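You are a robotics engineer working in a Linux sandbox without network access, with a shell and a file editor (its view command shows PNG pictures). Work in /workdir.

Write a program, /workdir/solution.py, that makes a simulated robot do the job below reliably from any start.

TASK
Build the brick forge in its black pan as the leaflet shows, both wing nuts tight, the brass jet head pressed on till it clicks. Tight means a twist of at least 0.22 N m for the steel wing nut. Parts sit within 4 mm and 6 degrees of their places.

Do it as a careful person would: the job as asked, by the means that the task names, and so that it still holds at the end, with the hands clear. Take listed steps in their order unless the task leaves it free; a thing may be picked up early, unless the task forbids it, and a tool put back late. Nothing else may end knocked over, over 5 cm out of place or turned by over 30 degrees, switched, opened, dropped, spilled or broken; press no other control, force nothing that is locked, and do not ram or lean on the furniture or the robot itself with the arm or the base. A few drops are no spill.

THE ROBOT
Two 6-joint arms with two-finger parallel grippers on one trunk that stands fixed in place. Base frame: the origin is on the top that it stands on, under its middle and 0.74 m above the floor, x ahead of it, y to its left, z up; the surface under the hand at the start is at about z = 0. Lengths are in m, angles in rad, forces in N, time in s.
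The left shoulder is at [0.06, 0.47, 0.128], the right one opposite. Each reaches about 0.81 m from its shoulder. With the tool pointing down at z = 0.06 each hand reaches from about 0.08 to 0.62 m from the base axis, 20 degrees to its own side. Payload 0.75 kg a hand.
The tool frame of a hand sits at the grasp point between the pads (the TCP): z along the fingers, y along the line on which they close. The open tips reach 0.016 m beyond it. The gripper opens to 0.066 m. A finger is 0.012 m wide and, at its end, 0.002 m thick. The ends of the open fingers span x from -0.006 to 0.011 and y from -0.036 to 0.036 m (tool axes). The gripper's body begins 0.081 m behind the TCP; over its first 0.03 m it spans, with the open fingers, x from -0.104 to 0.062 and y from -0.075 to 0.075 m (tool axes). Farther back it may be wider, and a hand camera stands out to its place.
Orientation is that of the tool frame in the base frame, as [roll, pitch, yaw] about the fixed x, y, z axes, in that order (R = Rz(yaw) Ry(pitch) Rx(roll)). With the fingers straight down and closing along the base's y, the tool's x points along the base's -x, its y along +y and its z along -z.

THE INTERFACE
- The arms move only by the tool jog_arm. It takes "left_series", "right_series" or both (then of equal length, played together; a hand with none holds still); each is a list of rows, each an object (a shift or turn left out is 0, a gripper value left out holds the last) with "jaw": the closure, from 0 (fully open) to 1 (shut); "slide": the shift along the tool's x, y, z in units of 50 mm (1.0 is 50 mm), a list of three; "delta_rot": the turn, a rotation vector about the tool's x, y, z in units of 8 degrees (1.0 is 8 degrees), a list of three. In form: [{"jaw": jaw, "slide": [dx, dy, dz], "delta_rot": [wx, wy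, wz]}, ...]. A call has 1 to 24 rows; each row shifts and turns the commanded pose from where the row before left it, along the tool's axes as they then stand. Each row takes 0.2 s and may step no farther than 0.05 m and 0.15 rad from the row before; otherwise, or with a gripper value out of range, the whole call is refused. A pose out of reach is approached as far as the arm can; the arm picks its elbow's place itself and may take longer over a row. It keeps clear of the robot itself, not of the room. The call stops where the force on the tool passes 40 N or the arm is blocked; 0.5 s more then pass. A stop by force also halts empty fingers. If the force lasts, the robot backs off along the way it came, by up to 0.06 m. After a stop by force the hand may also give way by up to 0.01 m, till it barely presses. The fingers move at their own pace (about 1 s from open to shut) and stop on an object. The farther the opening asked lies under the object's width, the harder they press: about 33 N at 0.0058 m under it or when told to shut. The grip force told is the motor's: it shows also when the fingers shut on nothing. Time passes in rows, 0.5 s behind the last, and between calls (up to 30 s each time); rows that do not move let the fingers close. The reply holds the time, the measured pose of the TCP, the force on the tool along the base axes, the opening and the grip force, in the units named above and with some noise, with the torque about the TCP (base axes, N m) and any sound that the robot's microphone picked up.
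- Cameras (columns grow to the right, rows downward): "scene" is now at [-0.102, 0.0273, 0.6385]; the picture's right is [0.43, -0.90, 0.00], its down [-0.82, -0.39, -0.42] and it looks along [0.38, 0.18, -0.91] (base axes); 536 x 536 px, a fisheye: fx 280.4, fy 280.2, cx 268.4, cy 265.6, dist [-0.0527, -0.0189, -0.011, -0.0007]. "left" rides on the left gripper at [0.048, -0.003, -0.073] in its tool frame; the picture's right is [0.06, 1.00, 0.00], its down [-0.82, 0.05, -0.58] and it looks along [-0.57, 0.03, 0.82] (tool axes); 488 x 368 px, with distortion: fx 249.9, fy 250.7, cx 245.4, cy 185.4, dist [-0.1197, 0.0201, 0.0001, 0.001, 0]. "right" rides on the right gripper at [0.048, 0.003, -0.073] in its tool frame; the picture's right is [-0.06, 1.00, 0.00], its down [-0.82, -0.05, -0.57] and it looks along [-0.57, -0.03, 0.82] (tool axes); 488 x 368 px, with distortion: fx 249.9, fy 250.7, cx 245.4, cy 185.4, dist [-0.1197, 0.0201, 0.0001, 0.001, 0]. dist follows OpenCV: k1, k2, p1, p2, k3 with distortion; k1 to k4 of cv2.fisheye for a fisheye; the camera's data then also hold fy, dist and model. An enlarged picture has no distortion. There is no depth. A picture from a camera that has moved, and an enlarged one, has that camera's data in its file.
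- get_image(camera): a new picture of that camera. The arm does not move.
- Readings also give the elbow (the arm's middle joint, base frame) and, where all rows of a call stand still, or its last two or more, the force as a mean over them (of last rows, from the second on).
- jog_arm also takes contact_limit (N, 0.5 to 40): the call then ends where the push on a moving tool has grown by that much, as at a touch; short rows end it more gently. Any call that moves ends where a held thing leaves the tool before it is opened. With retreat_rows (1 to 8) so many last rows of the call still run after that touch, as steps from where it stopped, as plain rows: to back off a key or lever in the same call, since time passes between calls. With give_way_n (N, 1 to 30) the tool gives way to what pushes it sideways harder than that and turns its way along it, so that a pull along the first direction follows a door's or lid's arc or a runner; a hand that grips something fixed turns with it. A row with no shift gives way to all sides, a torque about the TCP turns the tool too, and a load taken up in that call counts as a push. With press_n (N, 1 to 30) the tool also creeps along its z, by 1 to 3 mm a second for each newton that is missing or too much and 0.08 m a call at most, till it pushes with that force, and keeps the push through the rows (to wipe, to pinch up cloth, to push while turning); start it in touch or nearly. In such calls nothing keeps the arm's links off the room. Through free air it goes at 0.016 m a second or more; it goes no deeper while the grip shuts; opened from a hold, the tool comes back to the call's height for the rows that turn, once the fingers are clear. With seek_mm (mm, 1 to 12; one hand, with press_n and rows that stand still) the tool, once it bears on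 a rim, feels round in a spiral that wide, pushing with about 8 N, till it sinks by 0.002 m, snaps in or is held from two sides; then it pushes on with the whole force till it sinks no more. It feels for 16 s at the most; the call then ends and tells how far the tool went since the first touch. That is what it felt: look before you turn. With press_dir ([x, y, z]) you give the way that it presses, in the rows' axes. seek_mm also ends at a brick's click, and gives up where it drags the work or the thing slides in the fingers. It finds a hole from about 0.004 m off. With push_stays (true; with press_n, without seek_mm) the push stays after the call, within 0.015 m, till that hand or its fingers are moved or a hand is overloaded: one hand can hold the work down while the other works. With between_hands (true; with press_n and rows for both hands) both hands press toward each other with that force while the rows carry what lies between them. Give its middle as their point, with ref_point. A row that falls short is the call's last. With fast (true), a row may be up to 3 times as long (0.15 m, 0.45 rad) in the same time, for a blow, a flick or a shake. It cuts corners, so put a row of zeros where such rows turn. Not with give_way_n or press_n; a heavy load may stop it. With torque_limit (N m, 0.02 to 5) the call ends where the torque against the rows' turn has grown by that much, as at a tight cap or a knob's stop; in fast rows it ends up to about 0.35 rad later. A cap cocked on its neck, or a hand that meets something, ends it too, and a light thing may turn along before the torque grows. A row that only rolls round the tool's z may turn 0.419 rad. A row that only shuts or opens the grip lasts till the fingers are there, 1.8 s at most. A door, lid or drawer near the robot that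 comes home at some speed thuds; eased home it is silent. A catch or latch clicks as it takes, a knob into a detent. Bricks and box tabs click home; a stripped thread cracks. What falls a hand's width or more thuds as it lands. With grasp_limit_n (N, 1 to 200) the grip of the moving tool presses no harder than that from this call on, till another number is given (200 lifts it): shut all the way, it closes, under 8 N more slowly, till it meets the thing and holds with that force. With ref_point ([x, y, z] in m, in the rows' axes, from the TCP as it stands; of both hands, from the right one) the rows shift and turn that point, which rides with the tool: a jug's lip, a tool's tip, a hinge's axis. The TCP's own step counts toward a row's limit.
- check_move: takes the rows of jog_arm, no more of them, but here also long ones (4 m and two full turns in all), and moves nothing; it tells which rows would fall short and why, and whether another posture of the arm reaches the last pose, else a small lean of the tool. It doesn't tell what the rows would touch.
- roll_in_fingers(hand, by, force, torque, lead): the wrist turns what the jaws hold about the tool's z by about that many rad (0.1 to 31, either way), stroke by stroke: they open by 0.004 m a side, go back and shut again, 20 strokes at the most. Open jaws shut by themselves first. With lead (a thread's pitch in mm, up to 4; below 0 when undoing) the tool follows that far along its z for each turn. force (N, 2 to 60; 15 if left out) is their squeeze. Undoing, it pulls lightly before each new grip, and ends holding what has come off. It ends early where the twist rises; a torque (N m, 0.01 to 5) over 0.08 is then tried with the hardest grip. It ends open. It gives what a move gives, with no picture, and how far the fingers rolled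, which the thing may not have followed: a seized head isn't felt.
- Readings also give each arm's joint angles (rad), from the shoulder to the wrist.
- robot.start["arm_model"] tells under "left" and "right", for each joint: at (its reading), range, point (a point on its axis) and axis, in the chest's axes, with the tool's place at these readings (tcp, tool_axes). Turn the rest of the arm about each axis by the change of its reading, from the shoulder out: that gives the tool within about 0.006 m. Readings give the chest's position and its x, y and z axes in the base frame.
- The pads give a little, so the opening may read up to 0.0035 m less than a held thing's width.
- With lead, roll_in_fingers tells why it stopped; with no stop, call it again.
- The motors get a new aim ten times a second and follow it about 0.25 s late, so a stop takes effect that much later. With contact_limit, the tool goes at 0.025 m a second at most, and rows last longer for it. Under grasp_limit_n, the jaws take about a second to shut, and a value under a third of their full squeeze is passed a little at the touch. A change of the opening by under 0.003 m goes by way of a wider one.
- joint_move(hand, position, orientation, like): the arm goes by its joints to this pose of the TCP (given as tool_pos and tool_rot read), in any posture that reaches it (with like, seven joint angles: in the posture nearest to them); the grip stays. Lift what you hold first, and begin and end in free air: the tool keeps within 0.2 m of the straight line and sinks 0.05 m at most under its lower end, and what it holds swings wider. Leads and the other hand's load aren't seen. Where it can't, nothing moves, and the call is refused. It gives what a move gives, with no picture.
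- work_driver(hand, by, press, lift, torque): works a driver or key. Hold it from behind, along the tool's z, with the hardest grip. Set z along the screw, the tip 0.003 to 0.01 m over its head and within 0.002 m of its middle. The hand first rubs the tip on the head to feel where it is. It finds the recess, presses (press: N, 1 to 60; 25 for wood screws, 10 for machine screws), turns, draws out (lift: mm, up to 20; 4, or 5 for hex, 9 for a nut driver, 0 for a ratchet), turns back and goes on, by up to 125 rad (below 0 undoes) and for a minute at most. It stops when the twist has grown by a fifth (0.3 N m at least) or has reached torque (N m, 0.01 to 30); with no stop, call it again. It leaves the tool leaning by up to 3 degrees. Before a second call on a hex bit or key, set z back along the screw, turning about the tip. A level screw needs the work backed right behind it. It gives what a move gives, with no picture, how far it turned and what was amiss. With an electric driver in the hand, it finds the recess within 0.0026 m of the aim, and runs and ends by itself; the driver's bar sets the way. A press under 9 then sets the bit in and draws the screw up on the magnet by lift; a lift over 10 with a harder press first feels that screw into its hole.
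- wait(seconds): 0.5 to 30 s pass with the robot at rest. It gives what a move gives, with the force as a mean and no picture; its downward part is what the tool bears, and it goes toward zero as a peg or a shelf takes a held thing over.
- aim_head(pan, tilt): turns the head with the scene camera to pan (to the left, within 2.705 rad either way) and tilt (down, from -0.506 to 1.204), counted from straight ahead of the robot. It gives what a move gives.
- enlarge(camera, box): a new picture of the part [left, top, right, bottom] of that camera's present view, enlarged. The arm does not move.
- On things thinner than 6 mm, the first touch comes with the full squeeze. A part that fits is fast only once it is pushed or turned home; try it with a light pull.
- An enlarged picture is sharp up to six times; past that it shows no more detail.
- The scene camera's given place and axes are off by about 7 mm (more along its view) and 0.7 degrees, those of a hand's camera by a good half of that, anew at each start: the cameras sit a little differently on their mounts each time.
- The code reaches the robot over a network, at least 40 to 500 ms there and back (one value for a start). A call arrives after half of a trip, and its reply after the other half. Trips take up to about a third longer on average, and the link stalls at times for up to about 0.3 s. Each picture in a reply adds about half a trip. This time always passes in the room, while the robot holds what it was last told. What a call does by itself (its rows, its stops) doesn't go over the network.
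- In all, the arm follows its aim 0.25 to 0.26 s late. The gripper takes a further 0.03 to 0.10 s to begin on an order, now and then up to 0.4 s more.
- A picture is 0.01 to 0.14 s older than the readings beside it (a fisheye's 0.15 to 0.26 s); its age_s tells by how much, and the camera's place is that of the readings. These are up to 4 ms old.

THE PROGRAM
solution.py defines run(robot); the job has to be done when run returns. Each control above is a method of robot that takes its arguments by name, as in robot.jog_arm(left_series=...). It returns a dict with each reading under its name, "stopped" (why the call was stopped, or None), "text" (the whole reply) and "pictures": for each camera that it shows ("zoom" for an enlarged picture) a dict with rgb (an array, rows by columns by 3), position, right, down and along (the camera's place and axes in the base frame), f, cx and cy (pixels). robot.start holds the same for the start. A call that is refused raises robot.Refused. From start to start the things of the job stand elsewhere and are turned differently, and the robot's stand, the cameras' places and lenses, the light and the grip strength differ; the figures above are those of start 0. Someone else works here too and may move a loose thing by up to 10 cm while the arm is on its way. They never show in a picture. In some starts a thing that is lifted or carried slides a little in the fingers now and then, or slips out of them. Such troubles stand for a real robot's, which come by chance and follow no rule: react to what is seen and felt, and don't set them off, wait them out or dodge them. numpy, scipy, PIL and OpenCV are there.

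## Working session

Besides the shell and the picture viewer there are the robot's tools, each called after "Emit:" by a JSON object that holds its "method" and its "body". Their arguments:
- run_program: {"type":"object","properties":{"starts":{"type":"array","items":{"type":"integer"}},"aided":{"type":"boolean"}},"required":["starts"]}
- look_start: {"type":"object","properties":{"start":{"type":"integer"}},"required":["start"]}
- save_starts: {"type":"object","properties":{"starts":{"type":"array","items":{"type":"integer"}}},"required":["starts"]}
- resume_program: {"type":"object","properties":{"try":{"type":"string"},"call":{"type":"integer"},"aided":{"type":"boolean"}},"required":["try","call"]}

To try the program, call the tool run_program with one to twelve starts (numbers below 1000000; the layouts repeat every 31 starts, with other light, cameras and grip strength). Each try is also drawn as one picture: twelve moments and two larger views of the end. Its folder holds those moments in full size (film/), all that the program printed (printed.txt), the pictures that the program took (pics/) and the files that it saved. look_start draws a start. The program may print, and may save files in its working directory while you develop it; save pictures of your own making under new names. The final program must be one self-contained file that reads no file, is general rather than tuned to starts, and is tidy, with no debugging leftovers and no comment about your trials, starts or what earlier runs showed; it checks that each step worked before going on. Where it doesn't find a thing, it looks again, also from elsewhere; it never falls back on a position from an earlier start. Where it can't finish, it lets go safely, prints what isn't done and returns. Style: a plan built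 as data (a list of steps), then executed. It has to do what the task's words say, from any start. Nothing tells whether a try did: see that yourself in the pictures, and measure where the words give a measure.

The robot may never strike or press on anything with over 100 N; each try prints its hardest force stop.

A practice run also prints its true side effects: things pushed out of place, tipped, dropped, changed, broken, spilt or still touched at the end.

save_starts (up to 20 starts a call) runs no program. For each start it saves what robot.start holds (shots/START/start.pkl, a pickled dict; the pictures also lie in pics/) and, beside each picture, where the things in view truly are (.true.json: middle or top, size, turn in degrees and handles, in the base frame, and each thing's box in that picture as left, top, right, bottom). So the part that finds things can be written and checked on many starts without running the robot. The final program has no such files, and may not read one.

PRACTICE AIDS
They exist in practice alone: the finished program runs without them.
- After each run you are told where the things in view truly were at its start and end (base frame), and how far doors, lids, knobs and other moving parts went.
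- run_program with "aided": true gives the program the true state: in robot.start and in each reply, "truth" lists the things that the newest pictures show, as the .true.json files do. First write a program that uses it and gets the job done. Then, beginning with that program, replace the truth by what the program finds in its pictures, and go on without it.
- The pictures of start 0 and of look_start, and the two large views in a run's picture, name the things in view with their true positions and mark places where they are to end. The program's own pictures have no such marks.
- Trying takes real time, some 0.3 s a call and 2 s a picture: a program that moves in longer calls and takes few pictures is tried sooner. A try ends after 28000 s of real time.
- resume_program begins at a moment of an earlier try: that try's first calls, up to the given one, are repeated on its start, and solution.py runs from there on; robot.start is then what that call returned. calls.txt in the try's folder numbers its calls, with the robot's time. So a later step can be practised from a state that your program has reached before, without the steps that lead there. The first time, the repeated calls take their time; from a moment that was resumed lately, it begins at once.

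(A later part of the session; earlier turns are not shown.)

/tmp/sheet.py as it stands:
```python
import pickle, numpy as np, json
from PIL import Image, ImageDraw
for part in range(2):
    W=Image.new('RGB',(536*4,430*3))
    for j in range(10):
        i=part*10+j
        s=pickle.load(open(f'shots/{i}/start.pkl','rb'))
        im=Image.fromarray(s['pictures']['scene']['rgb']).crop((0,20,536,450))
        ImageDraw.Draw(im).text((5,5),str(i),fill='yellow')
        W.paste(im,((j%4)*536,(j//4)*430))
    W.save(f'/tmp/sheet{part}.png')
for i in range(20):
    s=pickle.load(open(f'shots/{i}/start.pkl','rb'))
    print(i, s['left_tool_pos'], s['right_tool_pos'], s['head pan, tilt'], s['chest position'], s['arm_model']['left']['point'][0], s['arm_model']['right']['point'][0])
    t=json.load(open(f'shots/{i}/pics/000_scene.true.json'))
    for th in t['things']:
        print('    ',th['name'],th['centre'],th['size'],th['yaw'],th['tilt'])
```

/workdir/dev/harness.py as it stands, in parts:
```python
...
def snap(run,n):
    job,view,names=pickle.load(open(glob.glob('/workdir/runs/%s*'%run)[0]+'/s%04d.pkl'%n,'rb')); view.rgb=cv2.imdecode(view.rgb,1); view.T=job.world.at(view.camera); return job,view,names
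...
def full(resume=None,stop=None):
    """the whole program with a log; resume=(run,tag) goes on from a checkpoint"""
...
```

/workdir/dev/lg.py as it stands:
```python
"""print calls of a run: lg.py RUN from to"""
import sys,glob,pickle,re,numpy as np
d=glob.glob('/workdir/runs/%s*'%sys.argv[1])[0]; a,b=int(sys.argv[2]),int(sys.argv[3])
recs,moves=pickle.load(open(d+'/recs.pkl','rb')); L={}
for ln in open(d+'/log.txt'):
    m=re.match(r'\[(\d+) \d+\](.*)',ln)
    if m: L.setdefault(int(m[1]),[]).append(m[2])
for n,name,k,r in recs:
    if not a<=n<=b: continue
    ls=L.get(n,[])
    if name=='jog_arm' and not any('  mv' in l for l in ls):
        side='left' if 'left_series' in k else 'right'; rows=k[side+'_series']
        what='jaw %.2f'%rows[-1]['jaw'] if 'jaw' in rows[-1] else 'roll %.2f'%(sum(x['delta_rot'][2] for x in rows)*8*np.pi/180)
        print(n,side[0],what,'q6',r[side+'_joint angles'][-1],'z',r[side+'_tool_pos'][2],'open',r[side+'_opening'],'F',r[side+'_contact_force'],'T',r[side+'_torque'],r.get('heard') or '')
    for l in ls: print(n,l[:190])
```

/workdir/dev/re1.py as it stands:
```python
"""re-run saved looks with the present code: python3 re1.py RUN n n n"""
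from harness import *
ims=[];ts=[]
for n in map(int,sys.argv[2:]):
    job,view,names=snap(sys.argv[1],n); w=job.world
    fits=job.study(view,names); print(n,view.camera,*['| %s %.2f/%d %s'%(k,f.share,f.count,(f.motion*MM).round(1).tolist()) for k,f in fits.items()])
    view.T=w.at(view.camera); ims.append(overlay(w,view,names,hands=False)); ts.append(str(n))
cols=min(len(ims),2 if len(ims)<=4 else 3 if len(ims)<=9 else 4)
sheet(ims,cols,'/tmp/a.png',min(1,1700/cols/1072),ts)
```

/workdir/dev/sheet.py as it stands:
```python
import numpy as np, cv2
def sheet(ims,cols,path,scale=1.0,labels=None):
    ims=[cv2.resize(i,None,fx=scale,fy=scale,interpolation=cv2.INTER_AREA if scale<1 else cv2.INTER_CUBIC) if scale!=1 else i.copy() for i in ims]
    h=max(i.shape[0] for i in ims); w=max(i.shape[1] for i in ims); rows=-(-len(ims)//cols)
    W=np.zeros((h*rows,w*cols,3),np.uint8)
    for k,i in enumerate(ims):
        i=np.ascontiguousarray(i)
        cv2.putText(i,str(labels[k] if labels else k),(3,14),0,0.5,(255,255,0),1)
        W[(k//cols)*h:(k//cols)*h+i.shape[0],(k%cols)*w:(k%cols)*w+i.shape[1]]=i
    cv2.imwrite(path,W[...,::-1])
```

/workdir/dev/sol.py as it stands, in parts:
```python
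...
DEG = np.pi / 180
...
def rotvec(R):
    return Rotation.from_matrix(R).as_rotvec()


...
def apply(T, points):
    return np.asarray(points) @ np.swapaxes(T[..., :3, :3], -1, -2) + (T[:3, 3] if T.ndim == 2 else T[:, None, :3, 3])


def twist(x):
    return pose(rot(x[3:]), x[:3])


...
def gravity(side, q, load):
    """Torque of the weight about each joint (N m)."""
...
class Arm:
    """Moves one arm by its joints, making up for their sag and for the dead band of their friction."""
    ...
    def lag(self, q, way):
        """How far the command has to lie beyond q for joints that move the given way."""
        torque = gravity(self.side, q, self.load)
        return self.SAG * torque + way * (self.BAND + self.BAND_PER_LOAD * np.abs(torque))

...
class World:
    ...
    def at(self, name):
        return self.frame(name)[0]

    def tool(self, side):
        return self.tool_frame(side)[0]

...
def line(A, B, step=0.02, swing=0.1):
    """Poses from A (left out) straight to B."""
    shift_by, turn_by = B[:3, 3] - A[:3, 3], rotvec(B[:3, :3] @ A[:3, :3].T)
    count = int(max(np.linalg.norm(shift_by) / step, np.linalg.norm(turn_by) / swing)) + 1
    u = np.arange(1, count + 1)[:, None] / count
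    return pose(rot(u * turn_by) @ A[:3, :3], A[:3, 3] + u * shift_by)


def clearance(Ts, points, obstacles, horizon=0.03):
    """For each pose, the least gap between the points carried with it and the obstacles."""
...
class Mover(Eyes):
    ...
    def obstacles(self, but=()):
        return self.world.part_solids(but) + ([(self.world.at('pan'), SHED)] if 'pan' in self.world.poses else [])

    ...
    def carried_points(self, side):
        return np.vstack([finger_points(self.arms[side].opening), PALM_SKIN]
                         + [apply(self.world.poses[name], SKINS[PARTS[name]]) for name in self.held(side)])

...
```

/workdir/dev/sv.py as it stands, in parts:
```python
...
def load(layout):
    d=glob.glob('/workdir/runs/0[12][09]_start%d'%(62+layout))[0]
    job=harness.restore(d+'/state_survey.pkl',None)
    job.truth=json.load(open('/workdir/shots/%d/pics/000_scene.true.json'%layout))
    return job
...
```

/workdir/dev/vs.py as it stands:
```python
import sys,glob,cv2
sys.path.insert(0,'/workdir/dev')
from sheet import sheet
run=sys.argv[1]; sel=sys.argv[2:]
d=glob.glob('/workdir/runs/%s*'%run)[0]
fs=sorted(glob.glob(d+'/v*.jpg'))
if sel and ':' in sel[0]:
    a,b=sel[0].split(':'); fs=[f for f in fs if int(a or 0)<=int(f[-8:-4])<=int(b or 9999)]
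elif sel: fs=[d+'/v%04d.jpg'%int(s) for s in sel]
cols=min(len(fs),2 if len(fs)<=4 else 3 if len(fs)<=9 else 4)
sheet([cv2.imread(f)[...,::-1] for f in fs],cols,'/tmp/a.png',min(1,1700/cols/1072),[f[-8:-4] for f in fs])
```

View /tmp/a.png

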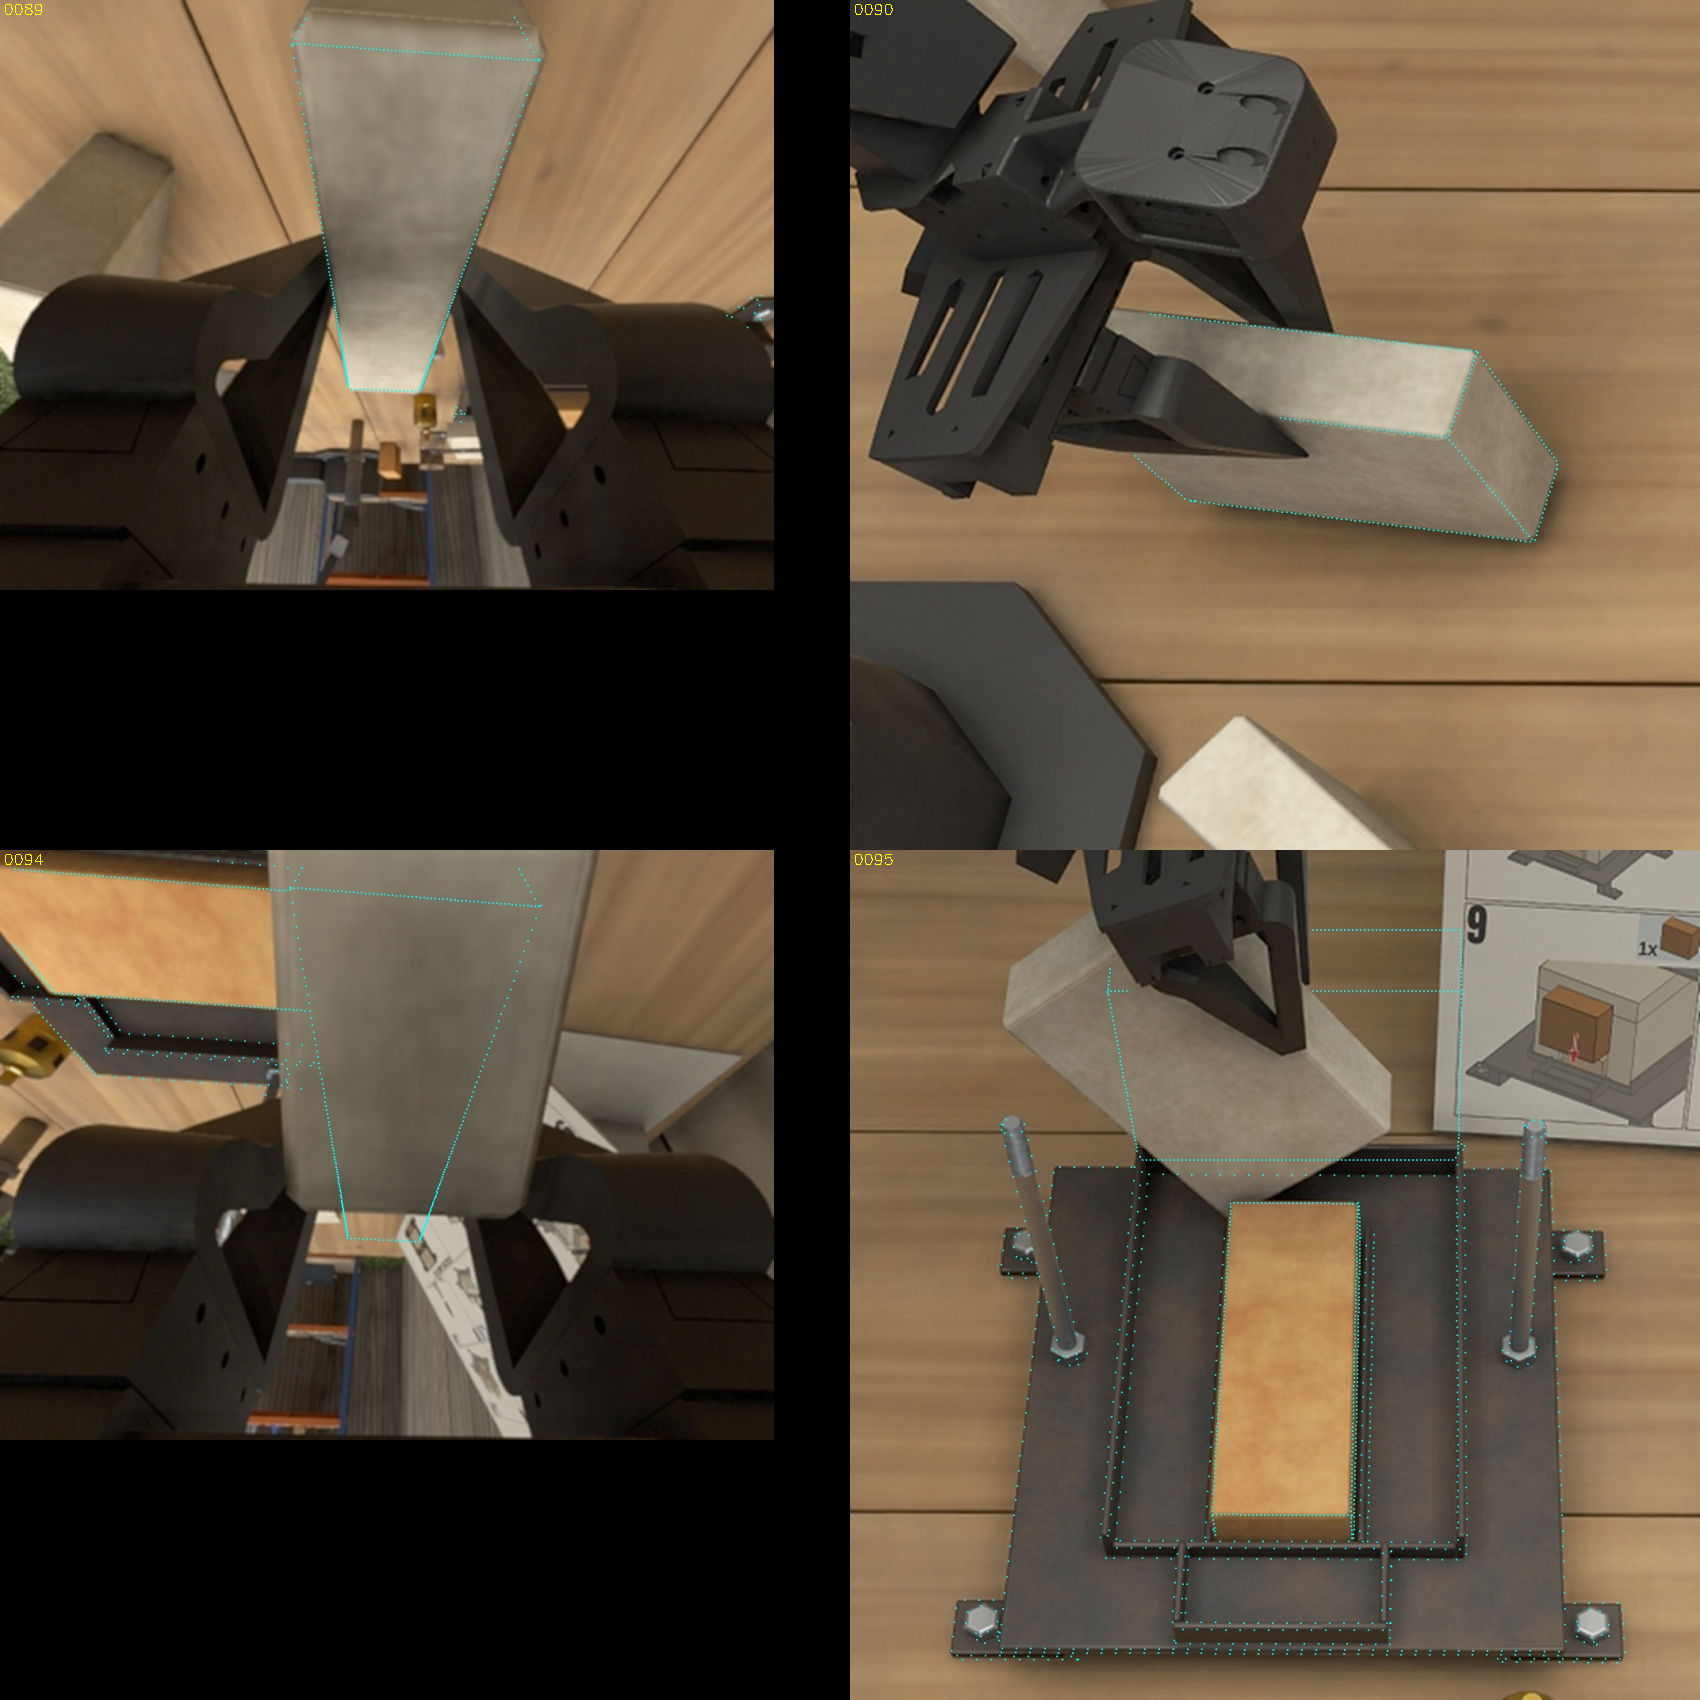

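```bash
cd /workdir/dev; export OMP_NUM_THREADS=1 OPENBLAS_NUM_THREADS=1; cat dv.py; cat > rt.py <<'E'
"""clearance along the commanded rows of a call: rt.py RUN snapshot call"""
import sys; from harness import *
run,sn,call=sys.argv[1],int(sys.argv[2]),int(sys.argv[3])
job,view,names=snap(run,sn); w=job.world
recs,moves=pickle.load(open(glob.glob('/workdir/runs/%s*'%run)[0]+'/recs.pkl','rb'))
k=[r for r in recs if r[0]==call][0][2]; side='left' if 'left_series' in k else 'right'
m=[m for m in moves if m['n']==call][0]; arm=job.arms[side]; arm.q=m['q0']; T=w.tool(side); Ts=[T]
for row in k[side+'_series']:
    Ts.append(Ts[-1]@twist(np.r_[np.array(row['slide'])*.05,np.array(row['delta_rot'])*8*DEG]))
held=job.held(side); pts=job.carried_points(side); ob=job.obstacles(held)
for a,b in zip(Ts,Ts[1:]):
    L=line(a,b,.004); 
    print((b[:3,3]*1e3).round(0),'step %.0f mm %.1f deg'%(np.linalg.norm(b[:3,3]-a[:3,3])*1e3,np.linalg.norm(rotvec(b[:3,:3]@a[:3,:3].T))/DEG),'gap %.0f'%(clearance(L,pts,ob,.06).min()*1e3),'low %.0f'%(apply(b,pts)[:,2].min()*1e3))
print(w.at('pan')[:3,3])
E
python3 rt.py 024_start13 90 92; cat ../runs/024_start13/calls.txt | sed -n 86,96p | cut -c1-150; ls ../runs/024_start13/film
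```

```text
"""development helpers"""
import pickle,time,json,glob,os
import numpy as np, cv2
from sheet import sheet
import sol
from sol import *
np.set_printoptions(precision=2,suppress=True,linewidth=200)
KIND={'orange hearth tile':('tile',90),'back wall brick':('back',0),'long wall brick':('wall',90),'orange door brick':('door',0),'forge roof':('roof',90),'burner tube':('tube',0),'steel wing nut':('nut',0),'brass jet head':('jet',0),'leaflet':('leaflet',90)}
def truth_poses(truth):
    out=[]
    for t in truth:
        k,a=KIND[t['name']]; out.append((k,planar(*t['centre'][:2],(t['yaw']+a)*DEG,t['foot_top_z'][0]),t))
    return out
def put_truth(w,truth,cov=None):
    for k,T,t in truth_poses(truth):
        n=next(n for n in PARTS if PARTS[n]==k and n not in w.poses); w.put(n,T,spread(np.array([3,3,.2]),np.array([.1,.1,2])) if cov is None else cov)
def overlay(w,v,names=None,sc=2,hands=True,gamma=.75):
    im=cv2.resize((255*(v.rgb/255.)**gamma).astype(np.uint8),None,fx=sc,fy=sc,interpolation=cv2.INTER_CUBIC)
    def dots(px,c):
        for u in px:
            x,y=np.round((u+.5)*sc-.5).astype(int); im[y:y+1+(sc>1),x:x+1+(sc>1)]=c
    for n in names or w.poses:
        dots(v.edges(w.at(n),SHAPES[PARTS[n]],w.scene(v.camera,[n]),400).pixels,(0,255,255))
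    if hands:
        g=np.mgrid[0:v.size[1]:2,0:v.size[0]:2][::-1].reshape(2,-1).T
        d,o,c=v.cast(g.astype(float),[x for s in w.arms for x in w.arm_solids(s,v.camera)])
        o=o.reshape(len(range(0,v.size[1],2)),-1); e=np.zeros(o.shape,bool); e[1:]|=o[1:]!=o[:-1]; e[:,1:]|=o[:,1:]!=o[:,:-1]
        dots(np.maximum(g[e.ravel()]-.5,0),(255,0,255))
    return im
class Replay:
    def __init__(s,start): s.start=start
    def enlarge(s,**k): return s.next
[232. 302.  89.] step 26 mm 2.1 deg gap 55 low 14
[254. 293.  90.] step 24 mm 1.7 deg gap 52 low 15
[277. 284.  91.] step 24 mm 1.6 deg gap 44 low 16
[300. 275.  92.] step 25 mm 1.7 deg gap 36 low 17
[322. 268.  92.] step 23 mm 1.5 deg gap 31 low 18
[346. 261.  94.] step 25 mm 1.6 deg gap 32 low 19
[369. 254.  95.] step 25 mm 1.6 deg gap 33 low 20
[393. 247.  96.] step 25 mm 1.6 deg gap 27 low 21
[416. 241. 113.] step 30 mm 1.4 deg gap 24 low 39
[423. 219. 125.] step 26 mm 1.3 deg gap 18 low 51
[430. 199. 128.] step 22 mm 0.9 deg gap 17 low 54
[436. 177. 140.] step 25 mm 1.0 deg gap 17 low 66
[442. 155. 140.] step 23 mm 0.9 deg gap 15 low 65
[446. 132. 147.] step 24 mm 1.0 deg gap 14 low 72
[449. 109. 146.] step 23 mm 1.0 deg gap 15 low 72
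[451.  85. 146.] step 24 mm 1.0 deg gap 21 low 71
[452.  61. 146.] step 24 mm 1.0 deg gap 21 low 71
[452.  36. 147.] step 25 mm 1.1 deg gap 21 low 72
[0.4  0.05 0.  ]
86 154.8 s jog_arm
87 156.0 s wait
88 157.7 s jog_arm
89 157.9 s enlarge
90 158.9 s enlarge
91 161.0 s jog_arm
92 165.4 s jog_arm
93 166.4 s jog_arm
94 166.7 s enlarge
95 167.4 s enlarge
96 169.3 s wait
00_0s.png
01_11s.png
02_54s.png
03_76s.png
04_88s.png
05_99s.png
06_112s.png
07_125s.png
08_141s.png
09_167s.png
10_186s.png
11_206s.png
```

```bash
cd /workdir; python3 dev/lg.py 024_start1/ 380 402 2>/dev/null | cut -c1-230 || true; ls runs | tail -5; python3 dev/lg.py 024_start3 120 131 | cut -c1-230
```

```text
023_start0
024_start1
024_start13
024_start2
024_start3
120  look left | first wall 0.96/150 
121    mv left 4 err [0.4, -0.1, -1.4, -0.2, 0.1, -0.0] F [-0.5, 0.9, 2.7] 
122  look left | first wall 0.90/131 
123 l jaw 1.00 q6 0.311 z 0.0761 open 0.0317 F [-1.0, -0.6, 0.5] T [0.01, -0.26, 0.01] 
125    mv left 4 err [2.1, 0.3, 4.3, -0.0, -0.6, 0.5] F [0.4, -0.1, -6.4] 
126  look left | first wall 0.85/132 
127  look scene | first wall 0.91/108 
128    mv left 1 err [0.3, -1.0, 1.5, 0.0, 0.1, -0.1] F [0.3, -0.7, -6.8] 
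129  STOPPED stopped in row 24 (left hand): the held thing left the tool; the commanded pose is now the measured one
129  TEXT heard: thud
129    mv left 26 err [-61.2, -88.9, -26.1, -0.6, 0.7, -3.8] F [1.6, -3.0, -0.2] 
129  PRINT stand the right wall: the left arm was stopped in row 24 (left hand): the held thing left the tool; the commanded pose is now the measured one
131 l jaw 0.88 q6 1.164 z 0.2259 open 0.0081 F [0.5, 0.1, -2.2] T [-0.1, -0.06, -0.04] 
```

```bash
cd /workdir/dev; export OMP_NUM_THREADS=1 OPENBLAS_NUM_THREADS=1; sed -i "s#glob.glob('/workdir/runs/%s\*'%\(run\|sys.argv\[1\]\|resume\[0\]\))\[0\]#min(glob.glob('/workdir/runs/%s*'%\1),key=len)#g" harness.py lg.py rt.py vs.py re1.py; grep -n "runs/" harness.py lg.py rt.py vs.py re1.py | cut -c1-160; python3 rt.py 024_start3 127 129; python3 lg.py 024_start1 384 402 | cut -c1-230
```

```text
harness.py:47:    job,view,names=pickle.load(open(min(glob.glob('/workdir/runs/%s*'%run),key=len)+'/s%04d.pkl'%n,'rb')); view.rgb=cv2.imdecode(view.rgb,1); view
harness.py:90:        job=restore(min(glob.glob('/workdir/runs/%s*'%resume[0]),key=len)+'/state_%s.pkl'%resume[1],robot)
lg.py:3:d=min(glob.glob('/workdir/runs/%s*'%sys.argv[1]),key=len); a,b=int(sys.argv[2]),int(sys.argv[3])
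rt.py:5:recs,moves=pickle.load(open(min(glob.glob('/workdir/runs/%s*'%run),key=len)+'/recs.pkl','rb'))
vs.py:5:d=min(glob.glob('/workdir/runs/%s*'%run),key=len)
[472. 439.  86.] step 13 mm 0.8 deg gap 60 low 8
[460. 426.  86.] step 17 mm 0.8 deg gap 60 low 8
[448. 414.  85.] step 18 mm 0.8 deg gap 60 low 7
[433. 403.  84.] step 18 mm 1.0 deg gap 60 low 6
[419. 393.  84.] step 17 mm 0.8 deg gap 60 low 5
[405. 384.  83.] step 17 mm 0.8 deg gap 60 low 4
[391. 376.  83.] step 16 mm 0.8 deg gap 60 low 4
[376. 369.  83.] step 16 mm 0.8 deg gap 60 low 3
[362. 363.  83.] step 16 mm 0.8 deg gap 60 low 3
[368. 343.  79.] step 21 mm 0.8 deg gap 54 low -0
[371. 324.  78.] step 19 mm 0.7 deg gap 39 low -2
[373. 303.  96.] step 27 mm 0.8 deg gap 32 low 16
[374. 282. 119.] step 31 mm 0.9 deg gap 32 low 39
[375. 261. 142.] step 32 mm 0.8 deg gap 36 low 62
[373. 239. 165.] step 32 mm 0.8 deg gap 42 low 85
[371. 217. 189.] step 32 mm 0.8 deg gap 47 low 108
[367. 195. 212.] step 32 mm 0.8 deg gap 27 low 131
[362. 173. 224.] step 25 mm 0.8 deg gap 6 low 143
[355. 152. 223.] step 22 mm 0.7 deg gap -1 low 143
[346. 131. 223.] step 23 mm 0.7 deg gap -2 low 142
[335. 110. 221.] step 23 mm 0.7 deg gap 0 low 140
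[324.  89. 209.] step 27 mm 0.8 deg gap 17 low 128
[308.  72. 181.] step 36 mm 1.0 deg gap -2 low 99
[295.  51. 181.] step 25 mm 0.7 deg gap 3 low 100
[0.34 0.06 0.  ]
384    mv right 1 err [0.2, 0.9, 1.6, -0.1, -0.0, -0.0] F [0.0, -0.4, -3.2] 
385    mv right 21 err [1.0, 0.8, -1.6, -0.6, -0.4, 0.1] F [-3.5, -3.9, -3.6] 
386    mv right 1 err [1.0, -1.9, -2.5, -0.3, 0.1, -0.4] F [0.2, 0.1, 1.4] 
387    mv right 1 err [1.9, 0.7, 3.4, 0.5, -0.5, -0.1] F [-3.6, -3.7, -2.4] 
388    mv right 2 err [0.3, -0.2, 1.4, 0.0, -0.1, 0.2] F [-1.6, -2.4, -0.6] 
389  look right | pan 0.89/27  | first wall 0.55/20  | roof 0.82/79 [-0.5, -0.1, -1.2, 0.0, -0.1, -0.1] | first nut 0.80/135 [-0.9, 0.2, 0.6, 0.2, 2.8, 0.2]
390  look scene | pan 0.81/263  | tile 0.44/70  | first wall 0.71/35  | second wall 0.76/59  | roof 0.71/230  | second nut 0.88/144  | first nut 0.71/56 
391    mv right 1 err [-0.1, -0.5, -1.5, -0.2, 0.5, -0.2] F [-3.8, -4.5, -2.0] 
392    mv right 1 err [-0.6, -0.3, -1.3, -0.2, 0.4, -0.2] F [-0.3, -1.0, 0.2] 
393    mv right 1 err [-0.6, -0.2, 0.3, -0.3, -0.2, 0.1] F [-3.4, -4.1, -2.3] 
394    mv right 1 err [-0.6, 0.1, 0.3, -0.0, 0.1, 0.0] F [-3.6, -3.5, -2.1] 
395    mv right 1 err [0.0, 0.1, 0.4, 0.0, -0.1, 0.0] F [-2.7, -2.7, -2.0] 
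396    mv right 6 err [-0.3, 0.1, -3.7, 0.0, -0.0, 0.1] F [1.4, 1.2, 11.1] contact
397 r roll 5.20 q6 2.602 z 0.1655 open 0.018 F [-1.6, -3.2, -4.4] T [0.15, -0.18, 0.05] 
398    mv right 5 err [0.4, 1.5, 3.6, 0.5, -0.3, 0.2] F [-2.0, -2.0, -15.3] contact
399  STOPPED stopped in row 4 (right hand): the held thing left the tool; the commanded pose is now the measured one
399    mv right 4 err [-0.2, 1.1, -0.9, -0.1, 0.1, 0.1] F [2.0, 1.3, 1.4] 
399  PRINT start the right wing nut: the right arm was stopped in row 4 (right hand): the held thing left the tool; the commanded pose is now the measured one
402 r jaw 0.88 q6 2.601 z 0.1811 open 0.008 F [-2.9, -4.4, -1.1] T [0.14, -0.09, -0.01] 
```

View /workdir/runs/024_start3/film.png

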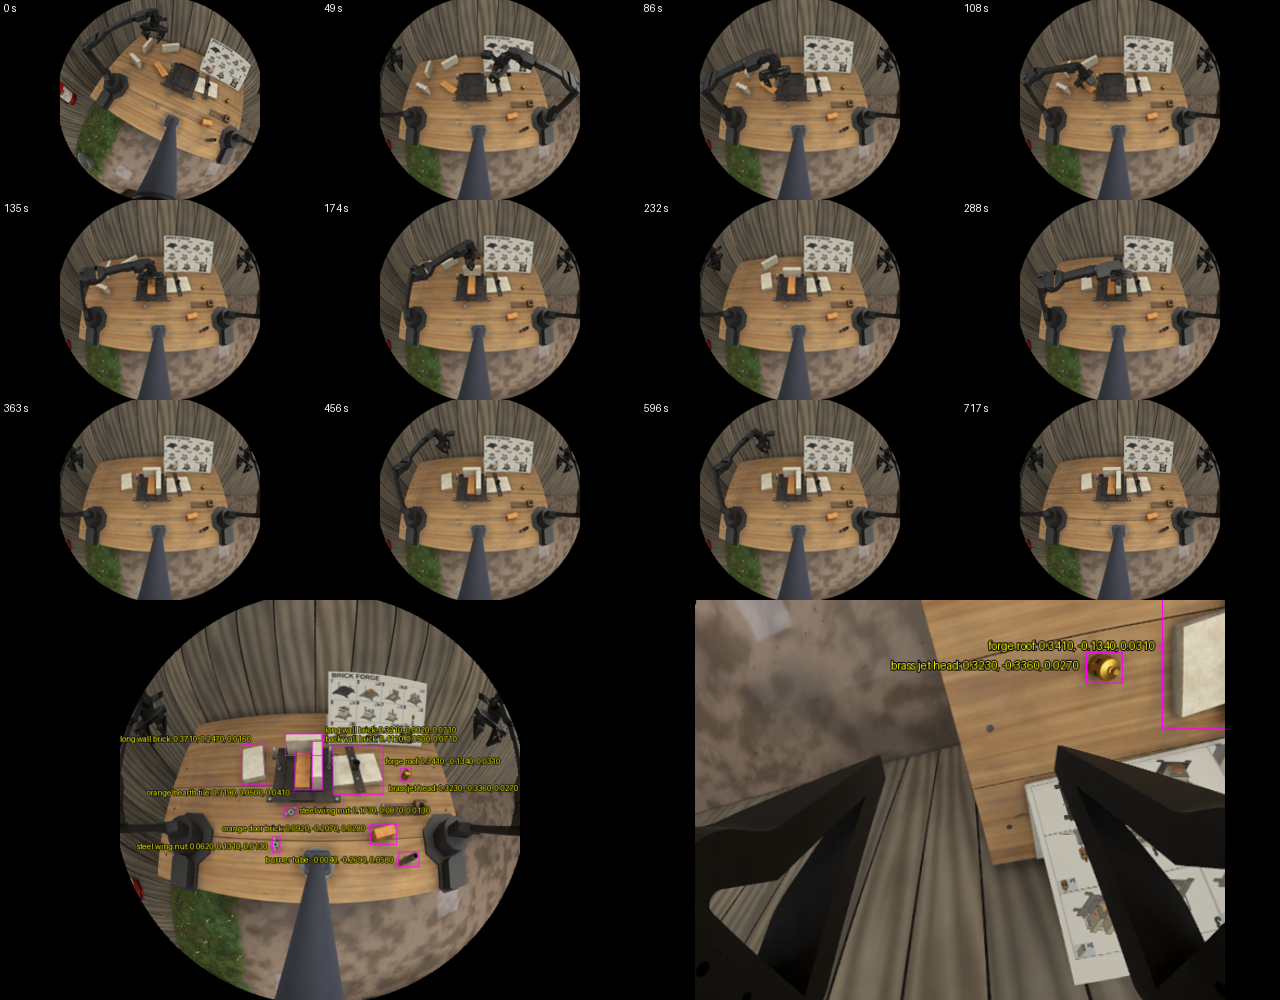

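```bash
cd /workdir/dev; export OMP_NUM_THREADS=1 OPENBLAS_NUM_THREADS=1; python3 lg.py 024_start1 60 90 | cut -c1-200 | grep -v "look" ; grep -n "STEP\|OFFSET\|PICK" ../runs/024_start1/log.txt | cut -c1-200
```

```text
60    mv left 5 err [1.1, -1.0, 6.4, -0.6, -0.5, 0.0] F [7.6, -18.8, -4.1] 
61    mv left 3 err [0.5, 0.2, 3.4, -0.2, -0.1, 0.0] F [3.3, -6.4, -8.8] 
62    mv left 2 err [0.9, -1.0, 10.4, -0.5, -0.4, 0.0] F [11.0, -23.6, -6.8] 
63    mv left 4 err [-0.6, 0.1, -0.0, -0.3, -0.1, -0.4] F [9.5, -18.8, -6.4] 
64    mv left 1 err [0.1, -0.6, 3.7, -0.4, 0.1, 0.3] F [11.0, -23.0, -5.6] 
65    mv left 2 err [0.0, 0.4, 0.5, -0.1, 0.0, -0.1] F [6.0, -12.6, -8.5] 
66    mv left 5 err [0.2, -0.5, -2.0, 0.2, -0.0, 0.4] F [4.6, -11.9, -2.1] contact
67 l jaw 0.09 q6 1.251 z 0.0667 open 0.0597 F [0.4, -1.0, -3.1] T [-0.13, -0.02, 0.01] 
69    mv left 7 err [0.4, 0.7, -20.7, 1.7, 0.8, 0.2] F [1.5, -1.1, -2.5] 
71  CHECKPOINT 2
71  OFFSET tile [-0.6, -0.2, -1.0] [0.9, 0.2, -0.2] {}
71  STEP stand the back wall
71  PICK back wall left cost 0.9 lean -34 open 0.052 at [0.301, 0.419, -0.0] -1
72 l jaw 0.21 q6 1.241 z 0.1352 open 0.0519 F [4.2, -7.8, 1.3] T [0.1, 0.04, 0.03] 
72  PRINT stand the back wall: no way for the left hand
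74 l jaw 0.09 q6 1.241 z 0.1353 open 0.0598 F [1.4, -4.2, -0.1] T [-0.15, -0.03, -0.04] 
75    mv left 6 err [0.5, -0.5, -11.3, 1.1, 0.7, -0.1] F [0.1, -0.7, -2.7] 
77    mv left 20 err [2.7, 0.2, 7.9, 1.4, -0.1, -0.2] F [0.5, -1.4, -1.2] 
78    mv left 1 err [1.3, 0.9, -0.4, 0.1, 0.4, -0.0] F [-2.4, -0.2, -2.8] 
79  PICK back wall left cost 1.1 lean -34 open 0.052 at [0.301, 0.419, -0.0] -1
80 l jaw 0.21 q6 0.051 z 0.3228 open 0.0519 F [-0.4, -0.9, -2.0] T [0.03, 0.0, 0.03] 
80  PRINT stand the back wall: no way for the left hand
83  PICK back wall left cost 1.4 lean 34 open 0.052 at [0.301, 0.419, -0.0] -1
84 l jaw 0.21 q6 0.051 z 0.3232 open 0.0519 F [-0.4, -1.0, -0.7] T [0.03, 0.0, 0.03] 
85    mv left 8 err [1.1, 3.3, -3.5, -0.3, 0.7, 0.9] F [-4.1, 0.7, -1.7] 
86    mv left 3 err [-0.8, 0.5, -1.0, 0.1, 0.1, 0.3] F [-0.4, -0.6, 0.9] 
90    mv left 3 err [-1.5, 1.0, -0.4, -0.1, 0.1, 0.1] F [5.3, 0.5, -0.7] 
25:[34 86] STEP make room around the pan
27:[34 86] STEP lay the hearth tile
28:[34 86] PICK tile left cost 1.2 lean -20 open 0.066 at [0.216, 0.124, -0.0] 72
61:[71 136] OFFSET tile [-0.6, -0.2, -1.0] [0.9, 0.2, -0.2] {}
62:[71 136] STEP stand the back wall
63:[71 136] PICK back wall left cost 0.9 lean -34 open 0.052 at [0.301, 0.419, -0.0] -1
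68:[79 150] PICK back wall left cost 1.1 lean -34 open 0.052 at [0.301, 0.419, -0.0] -1
70:[83 154] PICK back wall left cost 1.4 lean 34 open 0.052 at [0.301, 0.419, -0.0] -1
111:[128 205] OFFSET back wall [-0.2, -0.0, -1.6] [-0.1, 0.1, -0.1] {}
112:[128 205] STEP stand the right wall
113:[128 205] PICK first wall left cost 0.9 lean -0 open 0.052 at [0.471, 0.219, -0.0] 81
137:[157 246] PICK first wall right cost 0.6 lean -20 open 0.052 at [0.201, 0.121, 0.0] 45
170:[195 296] OFFSET first wall [0.6, 0.7, -2.7] [0.7, -0.1, 0.2] {}
171:[195 296] STEP stand the left wall
172:[195 296] PICK second wall left cost 0.6 lean -20 open 0.052 at [0.341, 0.296, -0.0] 154
208:[235 347] OFFSET second wall [0.3, -0.2, -2.2] [-0.2, 0.1, -0.3] {}
209:[235 347] STEP lay the roof on
210:[235 347] PICK roof right cost 0.2 lean -10 open 0.048 at [0.35, -0.404, -0.0] 87
247:[276 404] OFFSET roof [0.5, -0.2, 0.3] [0.1, -1.0, -0.3] {}
248:[276 404] STEP start the left wing nut
249:[276 404] PICK second nut left cost 0.9 lean -0 open 0.039 at [0.219, 0.258, 0.0] 166
278:[312 467] OFFSET second nut [0.8, -0.4, 0.1] [0.3, 0.1, 62.6] {'second nut': 5.2}
279:[312 467] STEP run the left wing nut down
297:[361 559] OFFSET second nut [-0.1, -0.0, -6.8] [0.2, 0.2, -107.3] {'second nut': np.float64(33.29677081672484)}
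298:[361 559] STEP start the right wing nut
299:[361 559] PICK first nut right cost 0.6 lean -0 open 0.027 at [0.134, -0.017, -0.0] 85
```

```bash
cd /workdir; python3 - <<'E'
import json,glob
for s in (0,2,3):
    f=sorted(glob.glob('shots/%d/pics/*scene*.true.json'%s))[0]
    d=json.load(open(f)); d=d if isinstance(d,list) else d.get('things',d)
    for t in d:
        if 'tile' in t['name']: print(s,t)
E
```

```text
0 {'name': 'orange hearth tile', 'centre': [0.443, 0.178, 0.013], 'size': [0.052, 0.15, 0.025], 'yaw': 71.0, 'tilt': 0, 'foot_top_z': [0.0, 0.025], 'box': [275, 163, 321, 201]}
2 {'name': 'orange hearth tile', 'centre': [0.37, 0.148, 0.012], 'size': [0.052, 0.15, 0.025], 'yaw': -113.0, 'tilt': 1, 'foot_top_z': [-0.001, 0.025], 'box': [227, 223, 270, 270]}
3 {'name': 'orange hearth tile', 'centre': [0.324, 0.228, 0.013], 'size': [0.052, 0.15, 0.025], 'yaw': -36.0, 'tilt': 0, 'foot_top_z': [0.0, 0.025], 'box': [250, 163, 291, 212]}
```

```bash
cd /workdir/dev; export OMP_NUM_THREADS=1 OPENBLAS_NUM_THREADS=1; cat > lagfit.py <<'E'
from dv import *
import sys
import matplotlib; matplotlib.use('Agg'); import matplotlib.pyplot as plt
runs=sys.argv[1:]
fig,ax=plt.subplots(len(runs),6,figsize=(19,2.6*len(runs)),squeeze=False)
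for r,run in enumerate(runs):
    recs,moves=pickle.load(open(min(glob.glob('/workdir/runs/%s*'%run),key=len)+'/recs.pkl','rb'))
    for side,mk in (('left','o'),('right','x')):
        M=[m for m in moves if m['side']==side and m['free'] and not m['stop']]
        if not M: continue
        q=np.array([m['q'] for m in M]); lag=np.array([m['cmd']-m['q'] for m in M]); way=np.array([m['way'] for m in M]); mv=np.array([m['q']-m['q0'] for m in M])
        tq=np.array([gravity(side,m['q'],m['load']) for m in M])
        for j in range(6):
            ok=(np.abs(mv[:,j])>.002)&(np.sign(mv[:,j])==way[:,j])
            x=tq[:,j] if j in (1,2,3,4) else q[:,j]
            ax[r,j].scatter(x[ok],lag[ok,j]/DEG,c=np.where(way[ok,j]>0,'r','b'),marker=mk,s=10)
            if j in (1,2,3,4):
                t=np.linspace(x.min(),x.max(),9)
                for w in (-1,1): ax[r,j].plot(t,(Arm.SAG[j]*t+w*(Arm.BAND[j]+Arm.BAND_PER_LOAD[j]*abs(t)))/DEG,'k',lw=.5)
            ax[r,j].set_title('%s j%d'%(run,j),fontsize=8)
plt.tight_layout(); plt.savefig('/tmp/a.png',dpi=85)
E
python3 lagfit.py 024_start1 024_start3 024_start13 021 2>&1 | tail -3
```

```text
    import matplotlib; matplotlib.use('Agg'); import matplotlib.pyplot as plt
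    ^^^^^^^^^^^^^^^^^
ModuleNotFoundError: No module named 'matplotlib'
```

View /tmp/a.png

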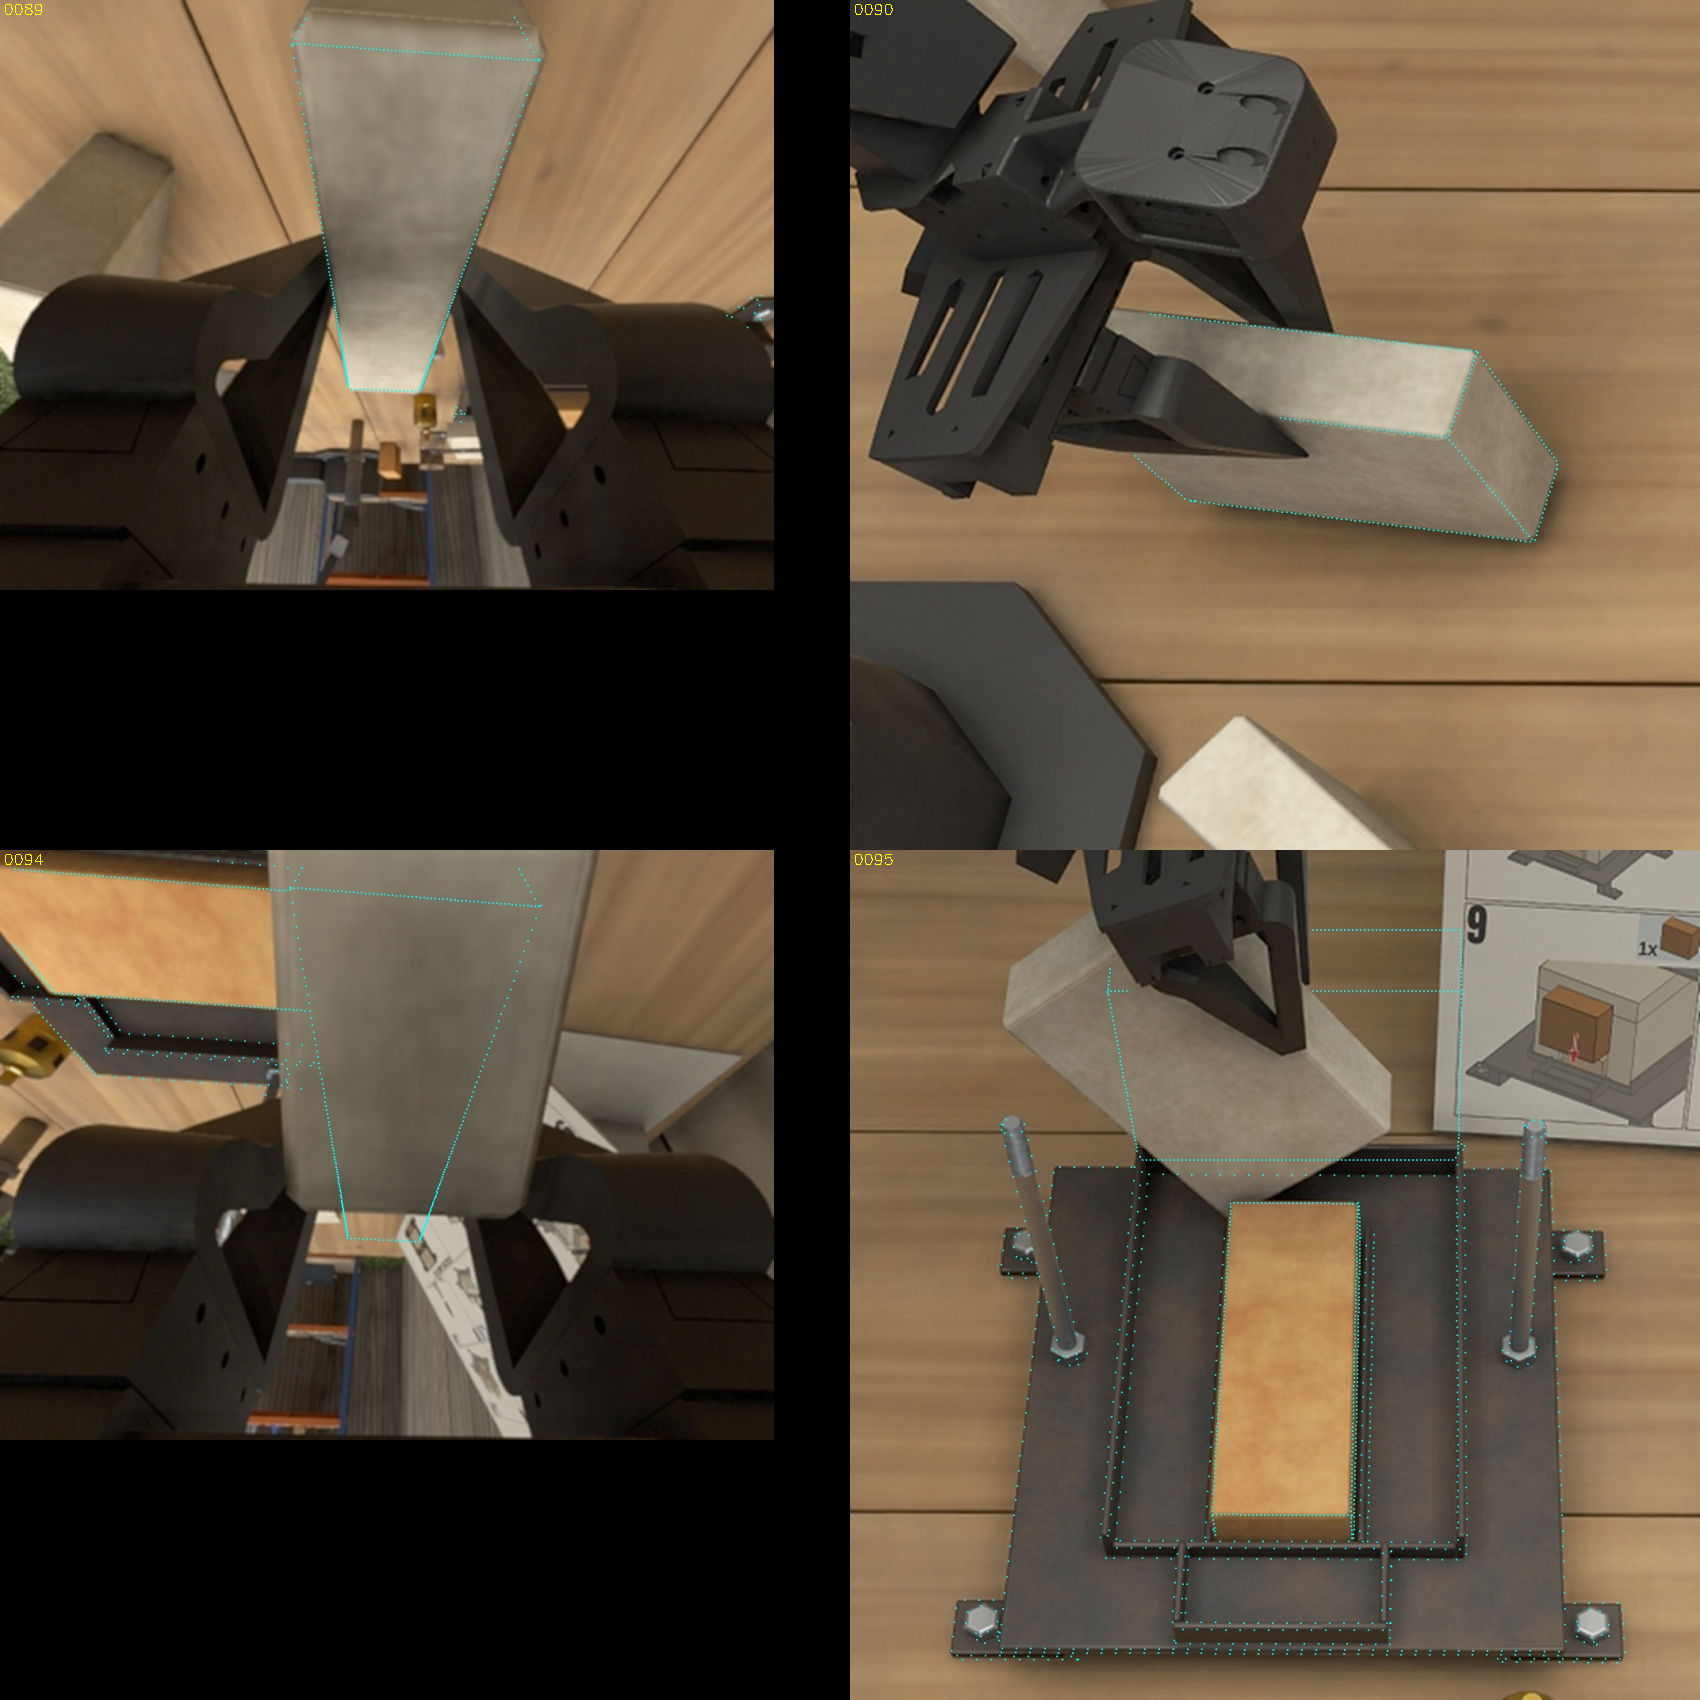

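```bash
cd /workdir/dev; export OMP_NUM_THREADS=1 OPENBLAS_NUM_THREADS=1; cat > plot.py <<'E'
import numpy as np,cv2
class Ax:
    def __init__(s,title,xr,yr,w=300,h=230):
        s.im=np.full((h,w,3),255,np.uint8); s.xr,s.yr,s.w,s.h=xr,yr,w,h
        cv2.rectangle(s.im,(0,0),(w-1,h-1),(0,0,0)); s.line(xr,[0,0],(200,200,200))
        cv2.putText(s.im,'%s x%.1f..%.1f y%.1f..%.1f'%(title,*xr,*yr),(3,12),0,.38,(0,0,0))
    def px(s,x,y): return np.c_[(np.array(x)-s.xr[0])/(s.xr[1]-s.xr[0])*s.w,(s.yr[1]-np.array(y))/(s.yr[1]-s.yr[0])*s.h].astype(np.int32)
    def line(s,x,y,c=(0,0,0)): cv2.polylines(s.im,[s.px(x,y)],False,c)
    def dots(s,x,y,c,fill=True):
        for p in s.px(x,y): cv2.circle(s.im,tuple(map(int,p)),2 if fill else 3,c,-1 if fill else 1)
def save(rows,path='/tmp/a.png'): cv2.imwrite(path,np.vstack([np.hstack([a.im for a in r]) for r in rows]))
E
cat > lagfit.py <<'E'
from dv import *
from plot import *
import sys
rows=[]
for r,run in enumerate(sys.argv[1:]):
    recs,moves=pickle.load(open(min(glob.glob('/workdir/runs/%s*'%run),key=len)+'/recs.pkl','rb'))
    ax=[Ax('%s j%d'%(run[-7:],j),xr,yr) for j,(xr,yr) in enumerate([((-2,2),(-1,1)),((-14,0),(-.5,4)),((-8,0),(-.5,2)),((-1.5,1.5),(-1,1)),((-1.5,1.5),(-1,1))])]; rows.append(ax)
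    for side in ('left','right'):
        M=[m for m in moves if m['side']==side and m['free'] and not m['stop']]
        if not M: continue
        q=np.array([m['q'] for m in M]); lag=np.array([m['cmd']-m['q'] for m in M]); way=np.array([m['way'] for m in M]); mv=np.array([m['q']-m['q0'] for m in M])
        tq=np.array([gravity(side,m['q'],m['load']) for m in M])
        for j in range(5):
            x=tq[:,j] if j else q[:,j]
            if j in (1,2): x=-x; lag[:,j]*=-1
            for w,c in ((1,(0,0,255)),(-1,(255,0,0))):
                ok=(np.abs(mv[:,j])>.002)&(np.sign(mv[:,j])==w)&(way[:,j]==w)
                ax[j].dots(x[ok],lag[ok,j]/DEG,c,side=='left')
                t=np.linspace(*ax[j].xr,9)
                if j: ax[j].line(t,(Arm.SAG[j]*t+w*(Arm.BAND[j]+Arm.BAND_PER_LOAD[j]*abs(t)))/DEG)
save(rows)
E
python3 lagfit.py 024_start1 024_start3 024_start13 021 2>&1 | tail -3
```

```text
(no output)
```

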